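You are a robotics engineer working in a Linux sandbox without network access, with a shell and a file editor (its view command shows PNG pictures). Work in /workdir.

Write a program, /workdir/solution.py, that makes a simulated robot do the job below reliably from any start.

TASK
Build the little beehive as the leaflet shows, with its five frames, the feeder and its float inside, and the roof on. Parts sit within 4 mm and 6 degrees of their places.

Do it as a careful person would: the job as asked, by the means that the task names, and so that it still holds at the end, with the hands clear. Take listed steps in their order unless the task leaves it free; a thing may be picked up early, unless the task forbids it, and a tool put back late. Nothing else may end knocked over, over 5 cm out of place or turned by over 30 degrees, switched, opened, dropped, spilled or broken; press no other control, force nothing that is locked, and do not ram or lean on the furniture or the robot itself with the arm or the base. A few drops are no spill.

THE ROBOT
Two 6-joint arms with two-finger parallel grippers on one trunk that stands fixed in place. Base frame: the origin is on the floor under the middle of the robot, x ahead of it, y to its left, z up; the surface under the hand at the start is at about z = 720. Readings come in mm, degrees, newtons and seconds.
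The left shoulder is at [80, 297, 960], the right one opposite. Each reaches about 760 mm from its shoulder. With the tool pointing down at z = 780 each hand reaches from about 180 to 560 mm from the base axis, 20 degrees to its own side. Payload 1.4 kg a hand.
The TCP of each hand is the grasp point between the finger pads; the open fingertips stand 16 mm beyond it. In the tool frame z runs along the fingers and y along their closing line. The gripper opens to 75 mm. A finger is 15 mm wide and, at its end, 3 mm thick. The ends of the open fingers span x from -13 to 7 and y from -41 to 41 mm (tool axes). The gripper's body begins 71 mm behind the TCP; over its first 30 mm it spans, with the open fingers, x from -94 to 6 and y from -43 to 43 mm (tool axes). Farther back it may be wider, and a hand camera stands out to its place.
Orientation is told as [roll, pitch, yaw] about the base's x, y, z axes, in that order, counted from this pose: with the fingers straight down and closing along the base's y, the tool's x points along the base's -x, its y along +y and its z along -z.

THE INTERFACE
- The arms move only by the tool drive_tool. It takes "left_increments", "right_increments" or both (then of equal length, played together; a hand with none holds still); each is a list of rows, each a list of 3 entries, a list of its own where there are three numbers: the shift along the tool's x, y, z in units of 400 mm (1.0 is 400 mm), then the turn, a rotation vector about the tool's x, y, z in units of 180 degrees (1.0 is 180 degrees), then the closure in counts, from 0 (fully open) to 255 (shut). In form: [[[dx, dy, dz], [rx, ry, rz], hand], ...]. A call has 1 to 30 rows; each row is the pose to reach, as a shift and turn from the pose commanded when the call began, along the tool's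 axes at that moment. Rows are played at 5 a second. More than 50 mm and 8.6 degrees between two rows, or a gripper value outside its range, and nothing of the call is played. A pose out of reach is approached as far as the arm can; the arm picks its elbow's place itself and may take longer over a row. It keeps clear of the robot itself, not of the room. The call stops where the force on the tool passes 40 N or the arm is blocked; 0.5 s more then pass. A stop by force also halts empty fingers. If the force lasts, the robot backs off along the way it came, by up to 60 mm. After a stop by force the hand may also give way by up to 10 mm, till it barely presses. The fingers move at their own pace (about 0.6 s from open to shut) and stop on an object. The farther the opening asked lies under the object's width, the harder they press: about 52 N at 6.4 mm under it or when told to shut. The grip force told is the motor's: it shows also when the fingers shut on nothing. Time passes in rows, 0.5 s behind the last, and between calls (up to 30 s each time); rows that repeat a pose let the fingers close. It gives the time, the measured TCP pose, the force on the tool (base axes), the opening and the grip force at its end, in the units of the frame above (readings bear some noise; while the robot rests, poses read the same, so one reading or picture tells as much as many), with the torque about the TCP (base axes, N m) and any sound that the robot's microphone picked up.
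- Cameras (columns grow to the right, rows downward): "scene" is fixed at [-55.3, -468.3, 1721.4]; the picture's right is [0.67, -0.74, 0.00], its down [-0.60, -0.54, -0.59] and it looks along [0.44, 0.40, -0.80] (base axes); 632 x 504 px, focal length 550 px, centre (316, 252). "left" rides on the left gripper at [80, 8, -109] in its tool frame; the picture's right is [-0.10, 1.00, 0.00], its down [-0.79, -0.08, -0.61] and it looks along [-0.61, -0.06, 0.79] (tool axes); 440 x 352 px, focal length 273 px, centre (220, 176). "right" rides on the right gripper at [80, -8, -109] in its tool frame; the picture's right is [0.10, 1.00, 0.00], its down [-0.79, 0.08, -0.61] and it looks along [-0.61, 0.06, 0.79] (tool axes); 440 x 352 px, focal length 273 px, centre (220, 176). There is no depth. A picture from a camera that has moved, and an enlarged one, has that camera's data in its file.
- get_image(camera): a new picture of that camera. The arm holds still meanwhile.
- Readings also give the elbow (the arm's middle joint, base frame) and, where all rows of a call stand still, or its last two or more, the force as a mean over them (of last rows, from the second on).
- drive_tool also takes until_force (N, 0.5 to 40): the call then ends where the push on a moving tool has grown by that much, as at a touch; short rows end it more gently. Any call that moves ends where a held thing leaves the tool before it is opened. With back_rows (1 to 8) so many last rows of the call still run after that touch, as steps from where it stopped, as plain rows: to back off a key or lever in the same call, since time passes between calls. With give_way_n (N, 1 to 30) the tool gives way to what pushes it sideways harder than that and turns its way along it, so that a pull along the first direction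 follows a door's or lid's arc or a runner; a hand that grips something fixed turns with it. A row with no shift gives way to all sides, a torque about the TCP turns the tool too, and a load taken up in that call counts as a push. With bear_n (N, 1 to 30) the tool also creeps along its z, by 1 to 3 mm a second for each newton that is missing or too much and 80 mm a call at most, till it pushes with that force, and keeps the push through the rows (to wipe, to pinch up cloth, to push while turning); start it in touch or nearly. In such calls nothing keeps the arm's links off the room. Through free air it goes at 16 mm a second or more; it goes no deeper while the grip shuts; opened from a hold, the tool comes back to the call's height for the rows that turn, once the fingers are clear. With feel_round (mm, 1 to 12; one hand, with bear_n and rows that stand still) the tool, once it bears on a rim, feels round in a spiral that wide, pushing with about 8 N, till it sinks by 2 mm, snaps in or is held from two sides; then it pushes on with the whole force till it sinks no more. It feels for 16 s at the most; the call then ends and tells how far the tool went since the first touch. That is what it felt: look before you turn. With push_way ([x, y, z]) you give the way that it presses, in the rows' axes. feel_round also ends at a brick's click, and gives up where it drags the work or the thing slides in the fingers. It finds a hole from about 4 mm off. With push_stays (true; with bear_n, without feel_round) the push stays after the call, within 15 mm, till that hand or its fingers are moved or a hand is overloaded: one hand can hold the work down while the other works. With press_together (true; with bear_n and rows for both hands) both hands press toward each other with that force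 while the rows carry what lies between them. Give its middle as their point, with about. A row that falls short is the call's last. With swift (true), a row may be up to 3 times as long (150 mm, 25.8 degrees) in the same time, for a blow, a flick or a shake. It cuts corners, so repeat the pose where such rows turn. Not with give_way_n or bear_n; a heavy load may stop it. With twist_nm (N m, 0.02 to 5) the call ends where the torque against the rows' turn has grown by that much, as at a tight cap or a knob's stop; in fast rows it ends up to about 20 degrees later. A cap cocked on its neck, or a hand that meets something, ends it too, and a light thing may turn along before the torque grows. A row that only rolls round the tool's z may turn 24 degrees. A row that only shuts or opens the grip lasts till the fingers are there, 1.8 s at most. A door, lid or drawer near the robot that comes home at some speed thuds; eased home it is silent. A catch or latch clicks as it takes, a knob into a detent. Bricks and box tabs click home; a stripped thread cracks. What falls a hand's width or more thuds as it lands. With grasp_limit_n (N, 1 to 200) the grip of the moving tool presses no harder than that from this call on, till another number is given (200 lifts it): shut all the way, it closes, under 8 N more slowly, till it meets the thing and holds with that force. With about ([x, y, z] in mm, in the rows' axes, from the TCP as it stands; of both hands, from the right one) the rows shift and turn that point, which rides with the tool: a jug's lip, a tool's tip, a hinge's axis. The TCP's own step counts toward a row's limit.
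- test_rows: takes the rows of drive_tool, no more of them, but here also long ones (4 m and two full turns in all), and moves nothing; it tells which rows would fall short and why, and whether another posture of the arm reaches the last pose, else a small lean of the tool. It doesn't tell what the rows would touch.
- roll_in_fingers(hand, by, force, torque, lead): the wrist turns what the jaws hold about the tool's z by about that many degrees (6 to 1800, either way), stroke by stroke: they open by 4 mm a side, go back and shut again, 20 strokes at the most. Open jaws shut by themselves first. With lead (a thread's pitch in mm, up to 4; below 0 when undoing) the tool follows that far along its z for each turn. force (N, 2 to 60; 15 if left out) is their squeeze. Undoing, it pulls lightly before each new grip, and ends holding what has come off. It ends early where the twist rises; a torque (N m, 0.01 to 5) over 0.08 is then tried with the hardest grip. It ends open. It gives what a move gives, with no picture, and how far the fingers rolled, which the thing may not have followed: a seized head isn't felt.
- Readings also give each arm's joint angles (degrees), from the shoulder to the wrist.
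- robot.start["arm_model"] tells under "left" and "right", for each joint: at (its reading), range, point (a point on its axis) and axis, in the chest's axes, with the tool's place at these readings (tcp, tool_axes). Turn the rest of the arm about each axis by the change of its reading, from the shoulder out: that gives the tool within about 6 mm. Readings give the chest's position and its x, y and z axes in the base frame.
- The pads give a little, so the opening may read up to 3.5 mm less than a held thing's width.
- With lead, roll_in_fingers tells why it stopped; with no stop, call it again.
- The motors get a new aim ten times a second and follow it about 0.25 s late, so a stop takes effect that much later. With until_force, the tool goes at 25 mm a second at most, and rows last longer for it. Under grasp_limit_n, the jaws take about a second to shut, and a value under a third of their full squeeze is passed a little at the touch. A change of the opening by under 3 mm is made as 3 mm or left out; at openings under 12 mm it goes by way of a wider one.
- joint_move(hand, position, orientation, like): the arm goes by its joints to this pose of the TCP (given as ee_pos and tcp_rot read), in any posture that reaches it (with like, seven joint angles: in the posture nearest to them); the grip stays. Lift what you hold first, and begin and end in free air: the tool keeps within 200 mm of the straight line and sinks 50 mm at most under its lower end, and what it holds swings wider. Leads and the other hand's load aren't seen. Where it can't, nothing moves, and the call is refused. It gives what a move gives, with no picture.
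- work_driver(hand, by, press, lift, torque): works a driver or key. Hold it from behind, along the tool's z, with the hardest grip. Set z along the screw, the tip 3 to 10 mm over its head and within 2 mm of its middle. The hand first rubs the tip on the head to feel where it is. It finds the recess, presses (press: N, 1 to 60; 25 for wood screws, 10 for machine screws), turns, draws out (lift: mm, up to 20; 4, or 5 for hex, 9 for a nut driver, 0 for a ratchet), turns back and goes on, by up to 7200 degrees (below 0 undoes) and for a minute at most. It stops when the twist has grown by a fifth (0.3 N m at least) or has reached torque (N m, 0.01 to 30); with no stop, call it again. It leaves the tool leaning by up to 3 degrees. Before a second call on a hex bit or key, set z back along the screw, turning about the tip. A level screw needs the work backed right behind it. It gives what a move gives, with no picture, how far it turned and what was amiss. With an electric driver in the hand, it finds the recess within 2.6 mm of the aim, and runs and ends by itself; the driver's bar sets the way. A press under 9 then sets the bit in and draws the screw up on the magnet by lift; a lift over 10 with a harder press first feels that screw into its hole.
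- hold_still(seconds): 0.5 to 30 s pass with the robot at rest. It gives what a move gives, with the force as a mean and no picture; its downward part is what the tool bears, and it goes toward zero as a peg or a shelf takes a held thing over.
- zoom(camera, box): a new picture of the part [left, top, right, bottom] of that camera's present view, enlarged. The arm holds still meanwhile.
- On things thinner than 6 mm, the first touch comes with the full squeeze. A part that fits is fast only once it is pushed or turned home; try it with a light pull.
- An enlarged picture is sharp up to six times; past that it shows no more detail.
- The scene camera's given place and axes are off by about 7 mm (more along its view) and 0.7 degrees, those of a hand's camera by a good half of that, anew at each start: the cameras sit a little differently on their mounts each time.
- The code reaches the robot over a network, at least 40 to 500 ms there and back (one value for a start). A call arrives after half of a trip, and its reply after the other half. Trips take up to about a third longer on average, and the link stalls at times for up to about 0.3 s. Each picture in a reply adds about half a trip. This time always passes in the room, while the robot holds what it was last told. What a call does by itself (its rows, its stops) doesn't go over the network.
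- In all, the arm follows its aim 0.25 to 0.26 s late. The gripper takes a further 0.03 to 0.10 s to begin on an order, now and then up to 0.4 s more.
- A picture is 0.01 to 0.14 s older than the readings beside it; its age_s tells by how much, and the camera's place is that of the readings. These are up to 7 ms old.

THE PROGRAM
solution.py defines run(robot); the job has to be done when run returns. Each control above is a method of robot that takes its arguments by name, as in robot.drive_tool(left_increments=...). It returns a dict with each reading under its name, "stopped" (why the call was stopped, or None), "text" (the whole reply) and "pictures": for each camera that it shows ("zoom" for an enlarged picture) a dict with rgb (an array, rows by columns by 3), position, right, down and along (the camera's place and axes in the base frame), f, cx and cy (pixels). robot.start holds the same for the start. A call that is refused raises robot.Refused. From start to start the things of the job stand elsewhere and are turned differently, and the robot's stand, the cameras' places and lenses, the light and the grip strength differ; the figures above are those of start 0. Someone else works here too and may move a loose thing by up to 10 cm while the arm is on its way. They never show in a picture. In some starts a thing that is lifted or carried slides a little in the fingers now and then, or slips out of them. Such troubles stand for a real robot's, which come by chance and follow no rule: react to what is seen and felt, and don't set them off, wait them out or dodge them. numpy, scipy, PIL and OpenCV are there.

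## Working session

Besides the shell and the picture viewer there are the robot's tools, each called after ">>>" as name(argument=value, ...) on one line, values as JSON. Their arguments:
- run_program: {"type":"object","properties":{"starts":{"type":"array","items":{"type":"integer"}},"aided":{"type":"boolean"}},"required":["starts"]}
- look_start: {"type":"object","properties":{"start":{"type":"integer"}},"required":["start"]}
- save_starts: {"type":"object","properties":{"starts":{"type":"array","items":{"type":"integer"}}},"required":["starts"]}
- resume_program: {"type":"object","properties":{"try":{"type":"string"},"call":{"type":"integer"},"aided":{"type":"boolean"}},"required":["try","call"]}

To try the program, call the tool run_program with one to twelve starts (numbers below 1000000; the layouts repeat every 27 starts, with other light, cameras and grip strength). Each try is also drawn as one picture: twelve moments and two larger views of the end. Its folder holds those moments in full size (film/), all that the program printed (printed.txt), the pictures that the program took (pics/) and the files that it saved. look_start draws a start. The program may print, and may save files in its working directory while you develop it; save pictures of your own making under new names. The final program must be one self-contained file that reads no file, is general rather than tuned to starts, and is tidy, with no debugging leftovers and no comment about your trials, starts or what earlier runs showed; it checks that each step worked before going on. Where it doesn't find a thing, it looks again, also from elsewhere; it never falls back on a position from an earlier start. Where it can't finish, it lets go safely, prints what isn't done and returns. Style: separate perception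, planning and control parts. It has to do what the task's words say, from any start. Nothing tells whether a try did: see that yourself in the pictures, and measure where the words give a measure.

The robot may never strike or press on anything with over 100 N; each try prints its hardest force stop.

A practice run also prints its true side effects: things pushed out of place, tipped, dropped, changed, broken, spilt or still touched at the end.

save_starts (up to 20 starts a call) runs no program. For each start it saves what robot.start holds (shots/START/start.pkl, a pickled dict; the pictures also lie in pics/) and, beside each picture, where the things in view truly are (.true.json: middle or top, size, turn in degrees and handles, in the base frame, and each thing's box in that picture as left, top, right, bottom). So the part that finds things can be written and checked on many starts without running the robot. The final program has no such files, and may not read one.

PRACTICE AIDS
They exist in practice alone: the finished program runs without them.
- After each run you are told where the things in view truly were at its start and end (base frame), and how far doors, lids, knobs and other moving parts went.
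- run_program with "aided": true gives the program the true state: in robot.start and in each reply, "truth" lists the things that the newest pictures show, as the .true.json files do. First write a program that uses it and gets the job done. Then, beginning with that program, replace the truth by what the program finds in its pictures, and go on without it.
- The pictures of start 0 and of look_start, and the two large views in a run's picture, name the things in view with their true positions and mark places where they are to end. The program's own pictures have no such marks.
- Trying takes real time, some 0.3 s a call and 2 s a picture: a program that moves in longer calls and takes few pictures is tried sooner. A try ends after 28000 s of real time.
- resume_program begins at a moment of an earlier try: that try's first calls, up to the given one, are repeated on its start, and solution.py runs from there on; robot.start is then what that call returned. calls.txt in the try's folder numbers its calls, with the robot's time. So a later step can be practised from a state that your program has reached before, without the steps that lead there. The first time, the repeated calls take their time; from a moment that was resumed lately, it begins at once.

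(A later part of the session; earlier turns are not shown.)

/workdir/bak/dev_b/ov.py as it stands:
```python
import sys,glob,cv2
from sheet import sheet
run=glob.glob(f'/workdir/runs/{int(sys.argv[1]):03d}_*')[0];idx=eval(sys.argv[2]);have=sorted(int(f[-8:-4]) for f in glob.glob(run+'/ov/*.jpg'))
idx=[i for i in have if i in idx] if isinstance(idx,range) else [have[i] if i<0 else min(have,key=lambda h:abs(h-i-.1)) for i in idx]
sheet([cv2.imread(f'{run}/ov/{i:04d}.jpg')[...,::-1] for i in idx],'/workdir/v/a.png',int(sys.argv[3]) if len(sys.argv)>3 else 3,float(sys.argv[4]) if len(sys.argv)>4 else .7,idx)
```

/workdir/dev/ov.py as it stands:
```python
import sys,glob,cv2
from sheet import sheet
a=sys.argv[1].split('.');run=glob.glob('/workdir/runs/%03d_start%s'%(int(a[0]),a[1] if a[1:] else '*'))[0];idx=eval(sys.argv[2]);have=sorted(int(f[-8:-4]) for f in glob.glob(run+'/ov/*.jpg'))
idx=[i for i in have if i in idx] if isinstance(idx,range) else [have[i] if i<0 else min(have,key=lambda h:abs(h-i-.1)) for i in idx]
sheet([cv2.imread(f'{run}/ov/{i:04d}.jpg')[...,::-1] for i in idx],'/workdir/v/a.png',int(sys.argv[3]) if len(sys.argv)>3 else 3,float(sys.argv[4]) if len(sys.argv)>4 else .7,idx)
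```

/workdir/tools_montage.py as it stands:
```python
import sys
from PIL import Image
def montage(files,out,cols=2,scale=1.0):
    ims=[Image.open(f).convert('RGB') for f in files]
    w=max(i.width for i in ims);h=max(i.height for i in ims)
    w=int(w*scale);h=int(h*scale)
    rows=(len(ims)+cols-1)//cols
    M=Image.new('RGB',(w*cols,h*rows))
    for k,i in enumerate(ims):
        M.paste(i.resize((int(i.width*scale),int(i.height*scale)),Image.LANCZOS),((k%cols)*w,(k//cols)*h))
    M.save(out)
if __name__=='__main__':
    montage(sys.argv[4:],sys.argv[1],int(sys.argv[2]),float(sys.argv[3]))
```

View /workdir/v/a.png

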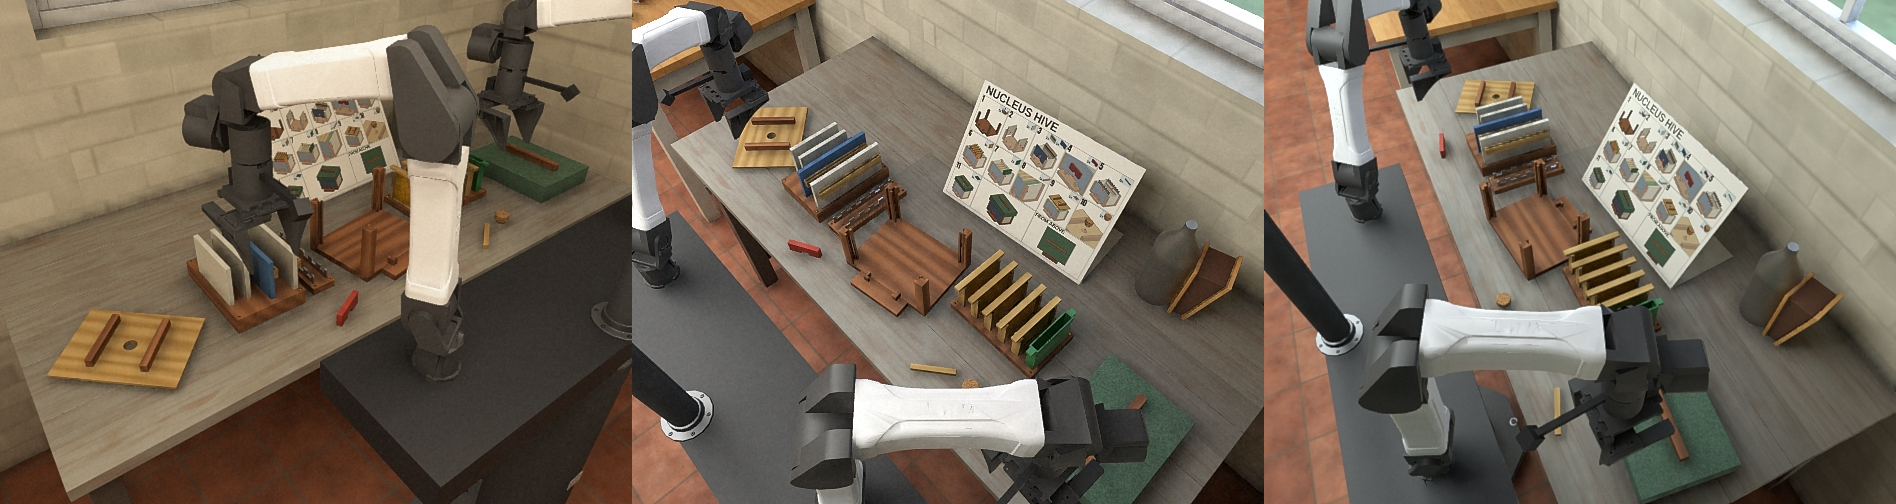

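```bash
cd /workdir/dev; export OMP_NUM_THREADS=1; awk '$1>=262 && $1<=300' ../runs/050_start202/log.txt | cut -c1-150; awk '$1>=268 && $1<=296' ../runs/050_start202/looks.txt | grep -v drive | sed 's/\(camera [0-9]*\).*\(entrance block:[^ ]*\).*/\1 \2/' | cut -c1-100; python3 tl.py 50.202 entrance 0 400 base;  echo; awk '$1>=628 && $1<=660' ../runs/050_start219/log.txt | cut -c1-150; python3 tl.py 50.219 float 0 700 base; echo; awk '$1>=680 && $1<=705' ../runs/050_start216/log.txt | cut -c1-150;  python3 tl.py 50.216 float 0 720 base; echo;  awk '$1>=50 && $1<=80' ../runs/050_start196/log.txt | cut -c1-150;  python3 tl.py 50.196 float 0 120 base
```

```text
263 down -0.4 -0.3 0.2 -0.1 0.0 -0.0
267 choose front wall 0.72/535 0.73/527
267 placed -0.4 -0.7 0.2 -0.1 0.0 -0.0
267 TRUE front wall 0.0 1.3 -0.2 0.0 0.0
267 == entrance block t=851
267 site 1 387.5 143.8 -96.9 []
267 aside entrance block right 216 288.0 -250.0
271 NOTE seek entrance block
275 rest entrance block 40.0 6.0 30.0 0.52 0.83/16 201.4 146.0 720.0 -0.0 -0.0 98.1
275 rest entrance block 40.0 6.0 30.0 0.52 0.83/16 201.4 146.0 720.0 -0.0 -0.0 98.1
275 rest entrance block 40.0 6.0 30.0 0.52 0.83/16 201.4 146.0 720.0 -0.0 -0.0 98.1
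275 rest entrance block 40.0 6.0 30.0 0.52 0.83/16 201.4 146.0 720.0 -0.0 -0.0 98.1
275 rest entrance block 40.0 6.0 30.0 0.49 0.80/13 200.4 147.3 720.0 0.0 -0.0 98.6
275 rest entrance block 40.0 6.0 30.0 0.49 0.72/15 200.0 146.5 720.0 0.0 -0.0 -81.7
275 rest entrance block 40.0 6.0 30.0 0.49 0.80/13 200.4 147.3 720.0 0.0 -0.0 98.6
275 rest entrance block 40.0 6.0 30.0 0.49 0.80/13 200.4 147.3 720.0 0.0 -0.0 98.6
278 rest entrance block 40.0 6.0 30.0 0.74 0.79/97 200.9 146.3 720.0 -0.0 0.0 99.0
278 rest entrance block 40.0 6.0 30.0 0.74 0.79/97 200.9 146.3 720.0 -0.0 0.0 99.0
278 rest entrance block 40.0 6.0 30.0 0.73 0.79/97 200.9 146.3 720.0 -0.0 0.0 99.0
278 rest entrance block 40.0 6.0 30.0 0.73 0.79/97 200.9 146.3 720.0 -0.0 0.0 99.0
278 rest entrance block 15.0 6.0 80.0 0.48 0.36/105 196.1 181.9 720.0 0.0 0.0 101.6
278 rest entrance block 15.0 6.0 80.0 0.47 0.36/105 196.1 181.9 720.0 0.0 0.0 101.6
278 rest entrance block 15.0 6.0 80.0 0.47 0.33/123 195.1 179.1 720.0 0.0 -0.0 -83.3
278 rest entrance block 15.0 6.0 80.0 0.41 0.35/96 196.1 181.9 720.0 0.0 0.0 101.6
278 rest entrance block 40.0 6.0 30.0 0.74 0.69/110 200.9 146.2 720.0 -0.0 0.0 99.0
278 rest entrance block 40.0 6.0 30.0 0.74 0.69/110 200.9 146.2 720.0 -0.0 -0.0 -81.0
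278 rest entrance block 40.0 6.0 30.0 0.73 0.69/110 200.9 146.2 720.0 -0.0 0.0 99.0
278 rest entrance block 40.0 6.0 30.0 0.73 0.69/110 200.9 146.2 720.0 -0.0 -0.0 -81.0
278 PRINT the entrance block didn't show where the right hand was to take it
278 site 1 387.5 143.8 -96.9 []
278 aside entrance block right 216 288.0 -250.0
282 NOTE seek entrance block
286 rest entrance block 40.0 6.0 30.0 0.52 0.83/16 201.4 145.8 720.0 -0.0 -0.0 98.0
286 rest entrance block 40.0 6.0 30.0 0.52 0.83/16 201.4 145.8 720.0 -0.0 -0.0 98.0
286 rest entrance block 40.0 6.0 30.0 0.52 0.83/16 201.4 145.8 720.0 -0.0 -0.0 98.0
286 rest entrance block 40.0 6.0 30.0 0.52 0.83/16 201.4 145.8 720.0 -0.0 -0.0 98.0
286 rest entrance block 40.0 6.0 30.0 0.49 0.82/14 200.5 146.0 720.0 0.0 -0.0 98.1
286 rest entrance block 40.0 6.0 30.0 0.49 0.77/15 200.0 143.7 720.0 0.0 -0.0 -82.2
286 rest entrance block 40.0 6.0 30.0 0.49 0.82/14 200.5 146.0 720.0 0.0 -0.0 98.1
286 rest entrance block 40.0 6.0 30.0 0.49 0.82/14 200.5 146.0 720.0 0.0 -0.0 98.1
289 rest entrance block 40.0 6.0 30.0 0.73 0.77/96 200.8 146.4 720.0 -0.0 0.0 99.0
289 rest entrance block 40.0 6.0 30.0 0.72 0.77/96 200.8 146.4 720.0 -0.0 0.0 99.0
289 rest entrance block 40.0 6.0 30.0 0.72 0.77/96 200.8 146.4 720.0 -0.0 0.0 99.0
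289 rest entrance block 40.0 6.0 30.0 0.72 0.77/96 200.8 146.4 720.0 -0.0 0.0 99.0
289 rest entrance block 15.0 6.0 80.0 0.46 0.34/86 196.4 181.9 720.0 0.0 0.0 102.7
289 rest entrance block 15.0 6.0 80.0 0.44 0.35/84 196.5 182.3 720.0 0.0 0.0 101.6
289 rest entrance block 15.0 6.0 80.0 0.44 0.37/123 195.5 179.1 720.0 0.0 -0.0 -81.4
289 rest entrance block 15.0 6.0 80.0 0.42 0.34/86 196.4 181.9 720.0 0.0 0.0 102.7
289 rest entrance block 40.0 6.0 30.0 0.73 0.66/109 200.8 146.3 720.0 -0.0 0.0 99.0
289 rest entrance block 40.0 6.0 30.0 0.73 0.67/108 200.8 146.3 720.0 -0.0 -0.0 -81.0
289 rest entrance block 40.0 6.0 30.0 0.72 0.66/109 200.8 146.3 720.0 -0.0 0.0 99.0
289 rest entrance block 40.0 6.0 30.0 0.72 0.67/108 200.8 146.3 720.0 -0.0 -0.0 -81.0
289 PRINT the entrance block didn't show where the right hand was to take it
289 site 1 387.4 143.8 -96.9 []
289 aside entrance block left 228 213.0 425.0
295 reach entrance block 0.3 -0.2 -0.5 -0.1 0.0 0.1
298 in hand 11.5 0.3 0.2 -0.0 -0.1 -1.7 0.4
271 right camera 273 entrance block:0.48/35
275 scene camera 500 wall rack:0.87/54 back wall:0.71/41 front wall:0.49/31 end wall 1:0.79/21 end w
277 left camera 273 entrance block:0.80/27
282 right camera 273 entrance block:0.46/34
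286 scene camera 500 wall rack:0.87/54 back wall:0.70/42 front wall:0.48/32 end wall 1:0.79/21 end w
288 left camera 273 entrance block:0.79/29
292 left camera 273 entrance block:0.69/70
295 left camera 273 entrance block:0.67/87
50.202 3:(205 145 735 y-81 t0) 298:(217 128 767 y-80 t12) 300:(221 424 774 y-81 t2) 304:(240 422 735 y-81 t0) 316:(240 421 774 y-81 t0) 322:(290 155 780 y83 t26) 326:(303 151 772 y82 t26) 330:(303 154 769 y82 t26) 338:(305 152 770 y82 t26) 346:(304 152 760 y82 t26) 353:(310 151 750 y82 t0)

631 choose feeder 0.72/338 0.71/341
631 placed 0.7 -0.7 0.4 -0.1 -0.0 0.1
631 TRUE feeder -0.9 -0.7 0.2 0.0 0.0
631 == float t=1778
631 plan float right 4
638 reach float -0.9 1.2 0.2 -0.1 0.1 -0.1
641 PRINT the fingers didn't shut on the float
644 rest float 48.0 6.0 12.0 0.72 0.90/21 315.3 -197.0 720.0 -0.0 0.0 20.5
644 rest float 48.0 6.0 12.0 0.64 0.90/21 315.2 -197.0 720.0 -0.0 0.0 20.6
647 rest float 48.0 6.0 12.0 0.81 0.88/99 315.0 -196.9 720.0 -0.0 0.0 20.0
647 rest float 48.0 6.0 12.0 0.81 0.88/99 315.0 -196.9 720.0 -0.0 0.0 20.0
647 rest float 48.0 6.0 12.0 0.67 0.88/99 315.0 -196.9 720.0 -0.0 0.0 20.0
647 rest float 48.0 6.0 12.0 0.60 0.88/99 315.0 -196.9 720.0 -0.0 0.0 19.9
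647 plan float right 6
648 watch left 1.62 best 0.47 scene 4.73
653 reach float 0.5 0.2 -0.3 0.0 -0.1 -0.1
656 in hand 10.7 1.5 -0.1 -0.5 -0.1 0.2 -0.0
50.219 3:(277 -261 726 y-72 t0) 638:(321 -196 726 y-70 t0) 656:(320 -197 763 y-70 t0) 661:(283 64 870 y30 t0) 665:(280 64 844 y30 t0) 669:(280 64 758 y30 t0)

681 down 0.6 -0.1 1.0 -0.1 -0.0 0.0
685 choose feeder 0.66/325 0.65/323
685 placed 0.0 -1.2 0.4 -0.1 -0.0 -0.3
685 TRUE feeder -0.7 -0.8 0.2 0.0 0.0
685 == float t=1948
685 plan float left 12
691 NOTE seek float
695 rest float 48.0 6.0 12.0 0.62 0.89/17 311.1 -43.8 720.0 -0.0 -0.0 86.8
695 rest float 48.0 6.0 12.0 0.62 0.89/17 311.1 -43.8 720.0 -0.0 -0.0 86.8
695 rest float 48.0 6.0 12.0 0.62 0.89/17 311.1 -43.8 720.0 -0.0 -0.0 86.8
695 rest float 48.0 6.0 12.0 0.62 0.89/17 311.1 -43.8 720.0 -0.0 -0.0 86.8
698 rest float 48.0 6.0 12.0 0.73 0.91/106 311.4 -43.7 720.0 -0.0 0.0 85.7
698 rest float 48.0 6.0 12.0 0.70 0.91/106 311.4 -43.7 720.0 -0.0 0.0 85.7
698 rest float 48.0 6.0 12.0 0.70 0.91/106 311.4 -43.7 720.0 -0.0 0.0 85.7
698 rest float 48.0 6.0 12.0 0.70 0.91/106 311.4 -43.7 720.0 -0.0 0.0 85.7
698 PRINT the float has been moved
698 plan float right 8
700 watch left 1.97 best 0.47 scene 2.71
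50.216 3:(348 -11 726 y-3 t0) 691:(312 -51 726 y-4 t0) 709:(313 -50 765 y-4 t0) 714:(285 125 870 y28 t0) 718:(285 124 847 y28 t0)

51 front 63.1 35.1
56 front 79.9 43.5
58 survey floor 5/0; wall rack 5/0; runner rack 5/-0; frame rack 5/-0; crown board 6/-0; entrance block 5/0; float 6/0;
58 == end wall 1 t=203
58 site 10 325.4 3.2 -171.6 ['float']
58 aside float right 30 285.2 -300.0
62 moved float 1 0.49/62 -> 0.77/57
62 PRINT the float has been moved
63 site 10 325.4 3.2 -171.6 ['float']
63 aside float left 105 310.2 525.0
69 moved float 16 0.32/63 -> 0.72/53
69 PRINT the float has been moved
70 site 10 325.4 3.2 -171.6 ['float']
70 aside float left 105 310.2 525.0
75 reach float 0.8 0.3 -2.7 -0.1 0.1 -0.2
77 reach float -0.3 0.4 -0.3 0.0 -0.1 0.2
80 in hand 10.8 0.3 -0.1 -0.4 -0.0 -0.0 0.0
50.196 3:(285 4 726 y-7 t0) 62:(289 55 726 y-7 t0) 69:(290 69 726 y-7 t0) 80:(290 70 764 y-8 t0) 82:(319 522 766 y38 t0) 86:(316 522 726 y38 t0)
```

```bash
cd /workdir/dev; export OMP_NUM_THREADS=1; python3 ov.py 50.202 "[271,292]" 2 1.0; cp ../v/a.png ../v/b.png; python3 ov.py 50.219 "[635,638]" 2 1.0; python3 ../tools_montage.py ../v/c.png 1 1 ../v/b.png ../v/a.png; awk '$1>=632 && $1<=641' ../runs/050_start219/looks.txt | cut -c1-200;  timeout 300 python3 t44.py 50.202 267 271 "entrance block" | cut -c1-200 | head -5
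```

```text
632 drive left 23 [167.8, 581.8, 1113.9] [-0.1, -3.1, -4.0] 74.5  []
633 drive right 3 [283.3, 61.3, 886.2] [0.6, 0.5, -1.1] 31.3  []
634 drive right 19 [276.1, -254.1, 781.6] [-0.1, 0.8, 2.3] 31.3  []
635 right camera 273 back wall:0.82/11 frame rack:0.88/18 floor:0.86/13 roof:0.94/22 float:0.80/69 cork:0.91/31
636 drive right 2 [274.7, -256.7, 766.0] [-2.3, -0.6, 1.0] 31.3  []
637 drive right 5 [276.2, -257.4, 740.8] [-1.4, -0.3, 0.6] 31.3  []
638 right camera 273 frame rack:0.87/11 roof:0.94/8 float:0.00/81 cork:0.91/14
639 drive right 3 [276.0, -257.3, 740.9] [0.9, 0.7, -0.3] 0.0  []
640 drive right 3 [276.7, -258.3, 741.2] [-2.2, -0.2, 1.6] 31.9  []
641 drive right 4 [276.5, -258.8, 780.1] [0.0, 0.5, -2.4] 31.9  []
271 right camera entrance block [201. 147. 735.] edge 0.48/35 -> 1.00 in 0.55 around 0.07 table 0.85 [ 0.32  0.02 -0.67] [ 0.01  0.01 -0.44] [ 0.06 -0.09  4.99]
271 right camera entrance block [221.  69. 735.] edge 0.24/49 -> 0.04 in 0.21 around 0.10 table 0.79 [ 0.01  0.02 -0.24] [ 0.01  0.02 -0.17] [ 0.06 -0.09  4.99]
271 right camera entrance block [214.  64. 735.] edge 0.04/57 -> 0.00 in 0.14 around 0.14 table 0.76 [ 0.01  0.01 -0.31] [ 0.01  0.   -0.35] [ 0.06 -0.09  4.99]
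271 right camera entrance block [288. 154. 735.] edge 0.21/33 -> 0.39 in 0.15 around 0.00 table 0.95 [ 0.24 -0.14 -0.15] [0.01 0.01 0.11] [ 0.06 -0.09  4.99]
271 right camera entrance block [284. 160. 735.] edge 0.11/33 -> 0.23 in 0.09 around 0.00 table 0.95 [ 0.24 -0.14 -0.06] [0.   0.02 0.16] [ 0.06 -0.09  4.99]
```

View /workdir/v/c.png

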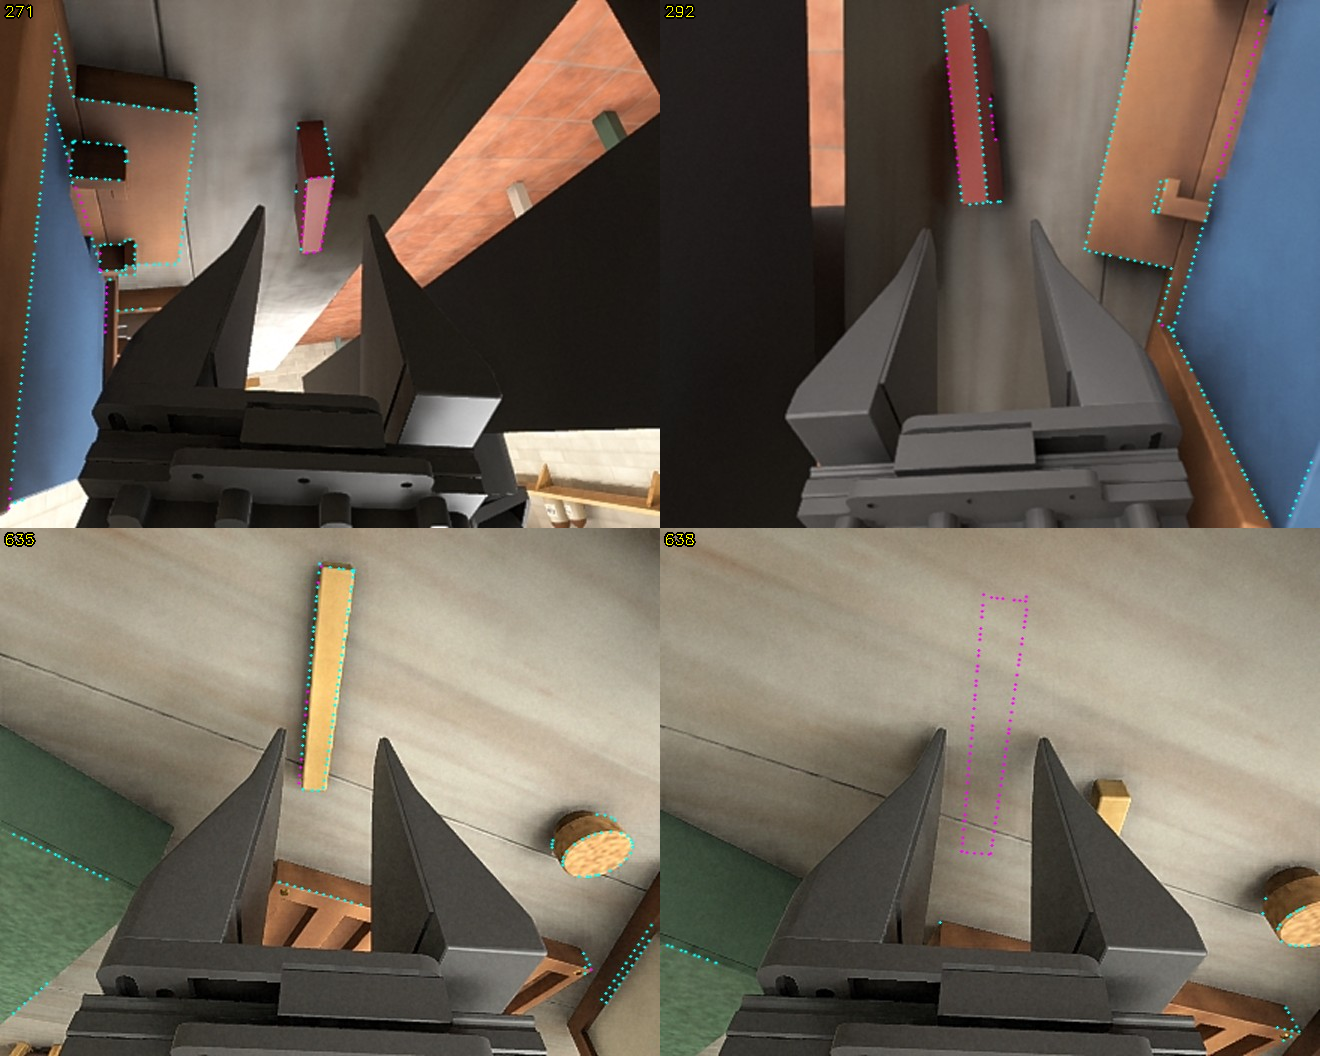

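```bash
cd /workdir/runs; ls -d 04[146]_* 050_* 03[5-9]_* 040_* 2>/dev/null | wc -l; cat 04[146]_*/log.txt 050_*/log.txt | grep PRINT | sed 's/^[0-9]* PRINT //; s/frame [0-9]/frame/; s/runner [0-9]/runner/; s/wall [0-9]/wall/' | sort | uniq -c | sort -rn | head -50; grep -l "didn't show where" */log.txt
```

```text
54
     16 the roof won't go in
     15 the fingers didn't shut on the float
      8 the right hand didn't get where it was sent: it fell short
      7 no clear way for the right hand
      6 the fingers didn't shut on the floor
      5 the runner has slipped out of the fingers
      5 the cork has been moved
      5 no way to bring the entrance block to its place
      4 the other arm is in the left hand's way
      4 the float has been moved
      3 the floor has been moved
      3 the float has caught on something
      2 the roof won't go home
      2 the roof has caught on something
      2 the left hand didn't get where it was sent: it fell short
      2 the frame has slipped out of the fingers
      2 the float stays 4.4 mm and 0.3 degrees from its place
      2 the fingers didn't shut on the cork
      2 the entrance block didn't show where the right hand was to take it
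      1 the roof has slipped out of the fingers
      1 the roof has been moved
      1 the right hand can't get at the cork
      1 the other arm is in the right hand's way
      1 the cork has slipped out of the fingers
      1 the back wall has slipped out of the fingers
050_start202/log.txt
```

```bash
cd /workdir; ls; cat solution.py | head -30; cat dev/sol_main.py; cat dev/build.py; wc -l src/*.py; ls runs | tail -15; df -h . | tail -1
```

```text
bak
dev
pics
runs
shots
solution.py
src
start0
tools_montage.py
v
import sys; sys.path.insert(0,'/workdir/dev')
from topple import *
def run(robot): main(robot,first=cork_first)
import sys; sys.path.insert(0,'/workdir/dev')
from lab import *
def run(robot): main(robot)
"build.py [out]: joins the modules into one self-contained file"
import glob,re,sys,ast
out=sys.argv[1] if sys.argv[1:] else '/workdir/solution.py';parts=[]
for f in sorted(glob.glob('/workdir/src/m*.py')):
    L=[l for l in open(f).read().split('\n') if not re.match(r'from m\w+ import \*|\s+log\(',l)]
    parts.append('\n'.join(L).strip('\n'))
s='\n\n\n'.join(parts)+'\n';open(out,'w').write(s);tree=ast.parse(s)
defs={n.name for n in ast.walk(tree) if isinstance(n,(ast.FunctionDef,ast.ClassDef))}|{t.id for n in tree.body if isinstance(n,ast.Assign) for a in n.targets for t in ast.walk(a) if isinstance(t,ast.Name)}
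print(s.count('\n'),'lines; unused:',[d for d in defs if len(re.findall(r'\b%s\b'%d,s))<2 and not d.startswith('__') and d!='run'],'; long:',sum(len(l)>150 for l in s.split('\n')), '; log/tw:',re.findall(r'[^.\w](?:log|tw)\(',s))
   160 src/m1_base.py
   230 src/m2_shapes.py
   247 src/m3_belief.py
   291 src/m4_track.py
   273 src/m5_search.py
   190 src/m6_plan.py
   206 src/m7_steps.py
   232 src/m8_site.py
   163 src/m9_hand.py
   123 src/ma_scout.py
   296 src/mb_handle.py
   387 src/mc_build.py
  2798 total
049_start190
049_start191
049_start192
050_start168
050_start170
050_start172
050_start193
050_start194
050_start196
050_start198
050_start202
050_start216
050_start217
050_start218
050_start219
/dev/vda        252G   19G   63G  24% /
```

```bash
cd /workdir; cat src/mb_handle.py
```

```text
from ma_scout import *

# ======================================================================================
# Control 3: handling a part. One hand works while the other one's camera watches.
# ======================================================================================


class Moved(Trouble):
    """A thing isn't where it was when the plan was made."""


class Missed(Trouble):
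    """The fingers haven't found a thing where it was believed to be."""


class Jammed(Trouble):
    """The load has caught on something."""


class Berth:
    """Where a load is let go. Entry gives that pose as the belief now has it; base is the thing that takes the load.

    Stroke and rims are as in a step. A load that doesn't rest there goes the last of its way by itself.
    """

    def __init__(self, base, entry, stroke, rims=(), rests=True):
        self.base, self.entry, self.stroke, self.rims, self.rests = base, entry, stroke, rims, rests

    def above(self, height):
        return self.entry() @ shift(0, 0, height)

    def heights(self, thing):
        """How far the thing's corners are above where they will be at the entry."""
        return (thing.corners - moved(self.entry(), thing.shape.corners))[:, 2]


class Handler:
    def __init__(self, belief, eyes, scout):
        self.belief, self.eyes, self.scout = belief, eyes, scout
        self.watcher = None

    # ---- looking

    def pictures(self, hand, thing, thorough=False):
        """Pictures of a thing from the working hand and from aside."""
        cameras = [self.watcher] * bool(self.watcher) + ["scene"] * (thorough or thing.name in SMALL or not self.watcher)
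        return [self.eyes.take(hand.side)] + [self.eyes.take(camera, surrounds(thing, 35)) for camera in cameras]

    def look(self, hand, berth, unrest=0.0, thorough=False):
        """Looks at the load and its berth, each of which may have moved by this share of a slip or a nudge."""
        shaky = [thing for thing in (hand.load, berth.base) if thing is not None and thing.name not in RACKS]
        for thing in shaky:
            self.eyes.loosen(thing, unrest)
        return self.eyes.explain(self.pictures(hand, hand.load, thorough), shaky)

    def seek(self, hand, root, picture):
        """Finds a thing that has been moved on the bench."""
        log("NOTE seek", root.name)
        self.belief.lose(root)
        if not self.eyes.find(picture, root):
            self.watcher, root.fallen = None, root.name in SMALL
            hand.rise(120)
            self.scout.locate([root])

    def shows_or_seek(self, hand, root, picture):
        """Seeks a loose thing that is missing in a picture; tells whether the picture says anything of it."""
        fit = self.eyes.explain([picture], [root])
        if fit.denies(self.belief.family(root)):
            self.seek(hand, root, picture)
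        return fit.seen(self.belief.family(root))[1] >= 10

    def sight(self, hand, thing):
        """Makes sure that a thing is still where it was, by the other cameras if it is hidden from the hand's own."""
        root, before, tool, other = thing.line[-1], thing.pose, hand.pose, other_side(hand.side)
        if root.name in RACKS:
            self.eyes.look(hand.side)
            return
        self.eyes.loosen(root, 0.25)
        if not (self.shows_or_seek(hand, root, self.eyes.take(hand.side))
                or self.shows_or_seek(hand, root, self.eyes.take("scene", surrounds(root, 110)))):
            log("NOTE hidden", root.name)
            if self.scout.turn_to(other, root.middle, 380, 35):
                self.shows_or_seek(hand, root, self.eyes.take(other))
            self.clear_for(hand.side, ())
        if (np.array(gap(before, thing.pose)) > (15, 8)).any():
            raise Moved(f"the {root.name} has been moved")
        if gap(tool, hand.pose)[0] > 15:
            raise Trouble(f"the {root.name} didn't show where the {hand.side} hand was to take it")

    # ---- sharing the room

    def clear_for(self, side, keep_off, stage=None):
        """Gets the other hand out of the way of these shapes, to watch the stage if there is one."""
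        other, self.watcher = other_side(side), None
        for last_try in (False, True):
            try:
                if stage is None:
                    self.scout.park(other)
                elif self.scout.watch(other, stage, keep_off):
                    self.watcher = other
                return
            except NoWay:
                if last_try:
                    raise
                self.scout.park(side)

    def travel(self, hand, goal):
        """Goes by a clear way; the other hand leaves if it is what bars the way."""
        try:
            hand.travel(goal)
        except NoWay:
            self.clear_for(hand.side, ())
            hand.travel(goal)

    # ---- taking

    def reach(self, hand, thing, tool, grips):
        """Brings the open fingers around a thing; the tool's pose is given in the thing's axes."""
        hand.grip(grips.opening)
        self.travel(hand, grips.back(thing.pose @ tool, HOVER))
        self.sight(hand, thing)
        hand.move((grips.back(thing.pose @ tool, 25), hand.SLOW))
        hand.learn(0.6)
        for _ in range(3):
            goal = thing.pose @ tool
            hand.move((grips.back(goal, 7), hand.SLOW), (goal, hand.CREEP))
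            off = np.array(gap(hand.pose, goal))
            if (off < (7, 4)).all():
                hand.learn(0.5)
            self.eyes.look(hand.side)
            off = np.array(gap(hand.pose, thing.pose @ tool))
            log("reach", thing.name, tw(inv(thing.pose @ tool) @ hand.pose))
            if (off < (1.7, 1.5)).all():
                return
        if (off > (4.5, 4)).any():
            raise Missed(f"the {hand.side} hand can't get at the {thing.name}")

    def grasp(self, hand, thing, tool, grips):
        self.reach(hand, thing, tool, grips)
        hand.grip(0)
        if not -3.6 < hand.opening - grips.width < 2.5:
            hand.grip(grips.opening)
            raise Missed(f"the fingers didn't shut on the {thing.name}")

    def take(self, hand, thing, plan):
        """Grips a thing and lifts it clear."""
        self.grasp(hand, thing, plan.open, plan.grips)
        self.belief.attach(thing, hand.model)
        hand.load, hand.hold = thing, hand.opening
        pads, skew = plan.held @ shift(0, 0, 10), gap(plan.open, plan.held)[1]
        self.belief.loosen(thing, spread(np.array([0.7, 1.5, 0.7]) + skew / 8, np.array([1, 0.7, 1]) + skew / 4), pads)
        self.belief.observe(thing, hand.model, inv(plan.held), spread((np.inf, 0.3, np.inf), (0.4, np.inf, 0.3)), pads)
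        low, high = plan.grips.back(hand.pose, 10), plan.grips.back(hand.pose, HOVER)
        hand.move((low, hand.CREEP), (plan.sidestep @ low, hand.SLOW), (plan.sidestep @ high, hand.SLOW), jolt=0.1)
        self.eyes.look(hand.side, [thing])
        log("in hand", hand.opening, tw(inv(plan.held) @ inv(thing.local)))

    def let_go(self, hand, parent, leeway, aside=np.eye(4)):
        """Opens the fingers by this much and draws them off, stepping aside if one of them has no room to open."""
        thing, hand.load = hand.load, None
        self.belief.attach(thing, parent)
        start = aside @ hand.pose
        hand.grip(hand.hold + leeway, *zip((start, *way_off(start)), (hand.CREEP, hand.CREEP, hand.SLOW)))
        hand.learn(0.8)

    # ---- setting down

    def align(self, hand, berth, height, tolerance, height_tolerance=2.2):
        """Brings the load straight above its entry, always coming from above so that the joints' friction acts alike."""
        thing = hand.load
        foot = thing.shape.corners[::2] if thing.shape.bounds[1, 2] > 100 else thing.shape.corners
        for share in (0.6, 0.45, 0.35, 0.35, 0.35):
            if not hand.lower(lifted(berth.entry(), height) @ inv(thing.local)):
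                raise Jammed(f"the {thing.name} has caught on something")
            hand.learn(share)
            self.look(hand, berth)
            goal = lifted(berth.entry(), height)
            off = moved(thing.pose, foot) - moved(goal, foot)
            log("align", tw(inv(goal) @ thing.pose), "%.2f" % self.belief.doubt(thing, berth.base))
            if np.abs(off[:, :2] @ goal[:2, :2]).max() < tolerance and np.abs(off[:, 2]).max() < height_tolerance:
                return

    def pass_rim(self, hand, berth, rim, tolerance):
        """Gets the load past a narrow opening: straight if it will go, else by feeling round."""
        thing = hand.load
        for feel in (False, True, True):
            self.align(hand, berth, rim + 3, tolerance)
            hand.move((lifted(berth.entry(), max(rim - 7, -0.5)) @ inv(thing.local), hand.CREEP), jolt=0.1)
            self.look(hand, berth, 0.1)
            log("pushed", tw(inv(berth.entry()) @ thing.pose))
            if feel and berth.heights(thing).max() >= rim - 2.8:
                hand.bear(5, feel=3)
                self.look(hand, berth, 0.1)
                log("felt", tw(inv(berth.entry()) @ thing.pose))
            if berth.heights(thing).max() < rim - 2.8:
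                return
        raise Jammed(f"the {thing.name} won't go in")

    def seat(self, hand, berth):
        """Sets the load down on its seat, pressing only if it doesn't get there by itself."""
        thing = hand.load
        if berth.heights(thing).min() > 12:
            self.align(hand, berth, 4, 1.0)
        hand.move((lifted(berth.entry(), -1.5) @ inv(thing.local), hand.CREEP), jolt=0.1)
        for force in (5, 9, 14, 0):
            self.look(hand, berth, 0.1)
            log("down", tw(inv(berth.entry()) @ thing.pose))
            if berth.heights(thing).mean() < 2:
                return
            if force:
                hand.bear(force, feel=3 if force > 5 else None)
        raise Jammed(f"the {thing.name} won't go home")

    def hover(self, hand, berth):
        """Holds the load still above its entry and makes sure of where both are."""
        thing = hand.load
        for _ in range(3):
            tools = np.array([berth.above(berth.stroke), berth.entry()]) @ inv(thing.local)
            if hand.model.slack(tools).min() < 0:
                raise NoWay(f"the {hand.side} hand can't reach the {thing.name}'s place as it holds it")
            self.travel(hand, tools[0])
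            hand.move((tools[0] @ thing.local @ shift(0, 0, -4) @ inv(thing.local), hand.CREEP))
            hand.learn(0.6)
            fit = self.look(hand, berth, 0.25, thorough=True)
            if berth.base is not None and berth.base.name not in RACKS and fit.denies(self.belief.family(berth.base)):
                self.seek(hand, berth.base, fit.pictures[0])
            if gap(thing.pose, berth.above(berth.stroke))[0] < 20:
                return
        raise Trouble(f"the {thing.name}'s place keeps moving")

    def set_down(self, hand, berth):
        """Brings the load to where it can be let go."""
        thing = hand.load
        for last_try in (False, False, True):
            self.hover(hand, berth)
            try:
                for rim, tolerance in berth.rims:
                    self.pass_rim(hand, berth, rim, tolerance)
                if berth.rests:
                    self.seat(hand, berth)
                elif not berth.rims:
                    self.align(hand, berth, 0, 1.0, 1.6)
                return
            except (Jammed, Blocked) as trouble:
                hand.rise(berth.stroke - berth.heights(thing).mean())
                if isinstance(trouble, Blocked):
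                    self.clear_for(hand.side, ())
                if last_try:
                    raise
                print(trouble)

    def stand(self, thing, pose, doubt):
        """The thing stands on the bench at about this pose."""
        self.belief.put(thing, None, on_table(*pose[:2, 3], yaw_of(pose)), doubt * self.eyes.NUDGE + self.eyes.LEVEL)

    def set_on_bench(self, hand, spot, leeway):
        thing = hand.load
        self.travel(hand, lifted(spot, HOVER) @ inv(thing.local))
        self.eyes.look(hand.side, [thing])
        hand.move((lifted(spot, 6) @ inv(thing.local), hand.SLOW))
        hand.learn(0.7)
        hand.move((lifted(spot, 6) @ inv(thing.local), hand.SLOW), (lifted(spot, -2) @ inv(thing.local), hand.CREEP), jolt=0.1)
        self.let_go(hand, None, leeway)
        self.stand(thing, thing.pose, 0.4)
        self.sight(hand, thing)

    def lay_down(self, hand):
        """Lowers the load onto whatever is under it, and lets it go."""
        hand.move((lifted(hand.pose, TABLE - 3 - hand.load.corners[:, 2].min()), hand.SLOW), until_force=8)
        self.let_go(hand, None, 14)

    # ---- finding a part that has left the fingers

    def refind(self, hand, thing, guesses, dark=False):
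        """Finds a part at one of these guesses, looking from elsewhere if need be.

        If the first guess lies in the dark, pictures can't refine it, and it will do that the part shows at none of the others.
        """
        near = guesses[0][1] if guesses[0][0] is None else guesses[0][0].pose @ guesses[0][1]
        middle = moved(near, thing.shape.middle)
        for elevation, aside in ((None, 0), (80, 0), (55, 60), (55, -60)):
            if elevation is not None:
                self.belief.put(thing, *guesses[0])
                self.clear_for(hand.side, ())
                hand.grip(75)
                self.scout.turn_to(hand.side, middle, 300, elevation, bearing_from(hand.side, middle) + aside)
            shows, nowhere_else = self.eyes.choose(self.pictures(hand, thing, thorough=True), thing, guesses)
            if dark and (gap(thing.pose, near)[0] < 12 if shows else nowhere_else and elevation is not None):
                return self.belief.put(thing, *guesses[0])
            if shows:
                return
        if thing.name not in LOOSE:
            self.belief.lose(thing)
            raise Lost(f"can't find the {thing.name}")
        self.belief.lose(thing, fallen=thing.name in SMALL)
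        self.scout.locate([thing])
```

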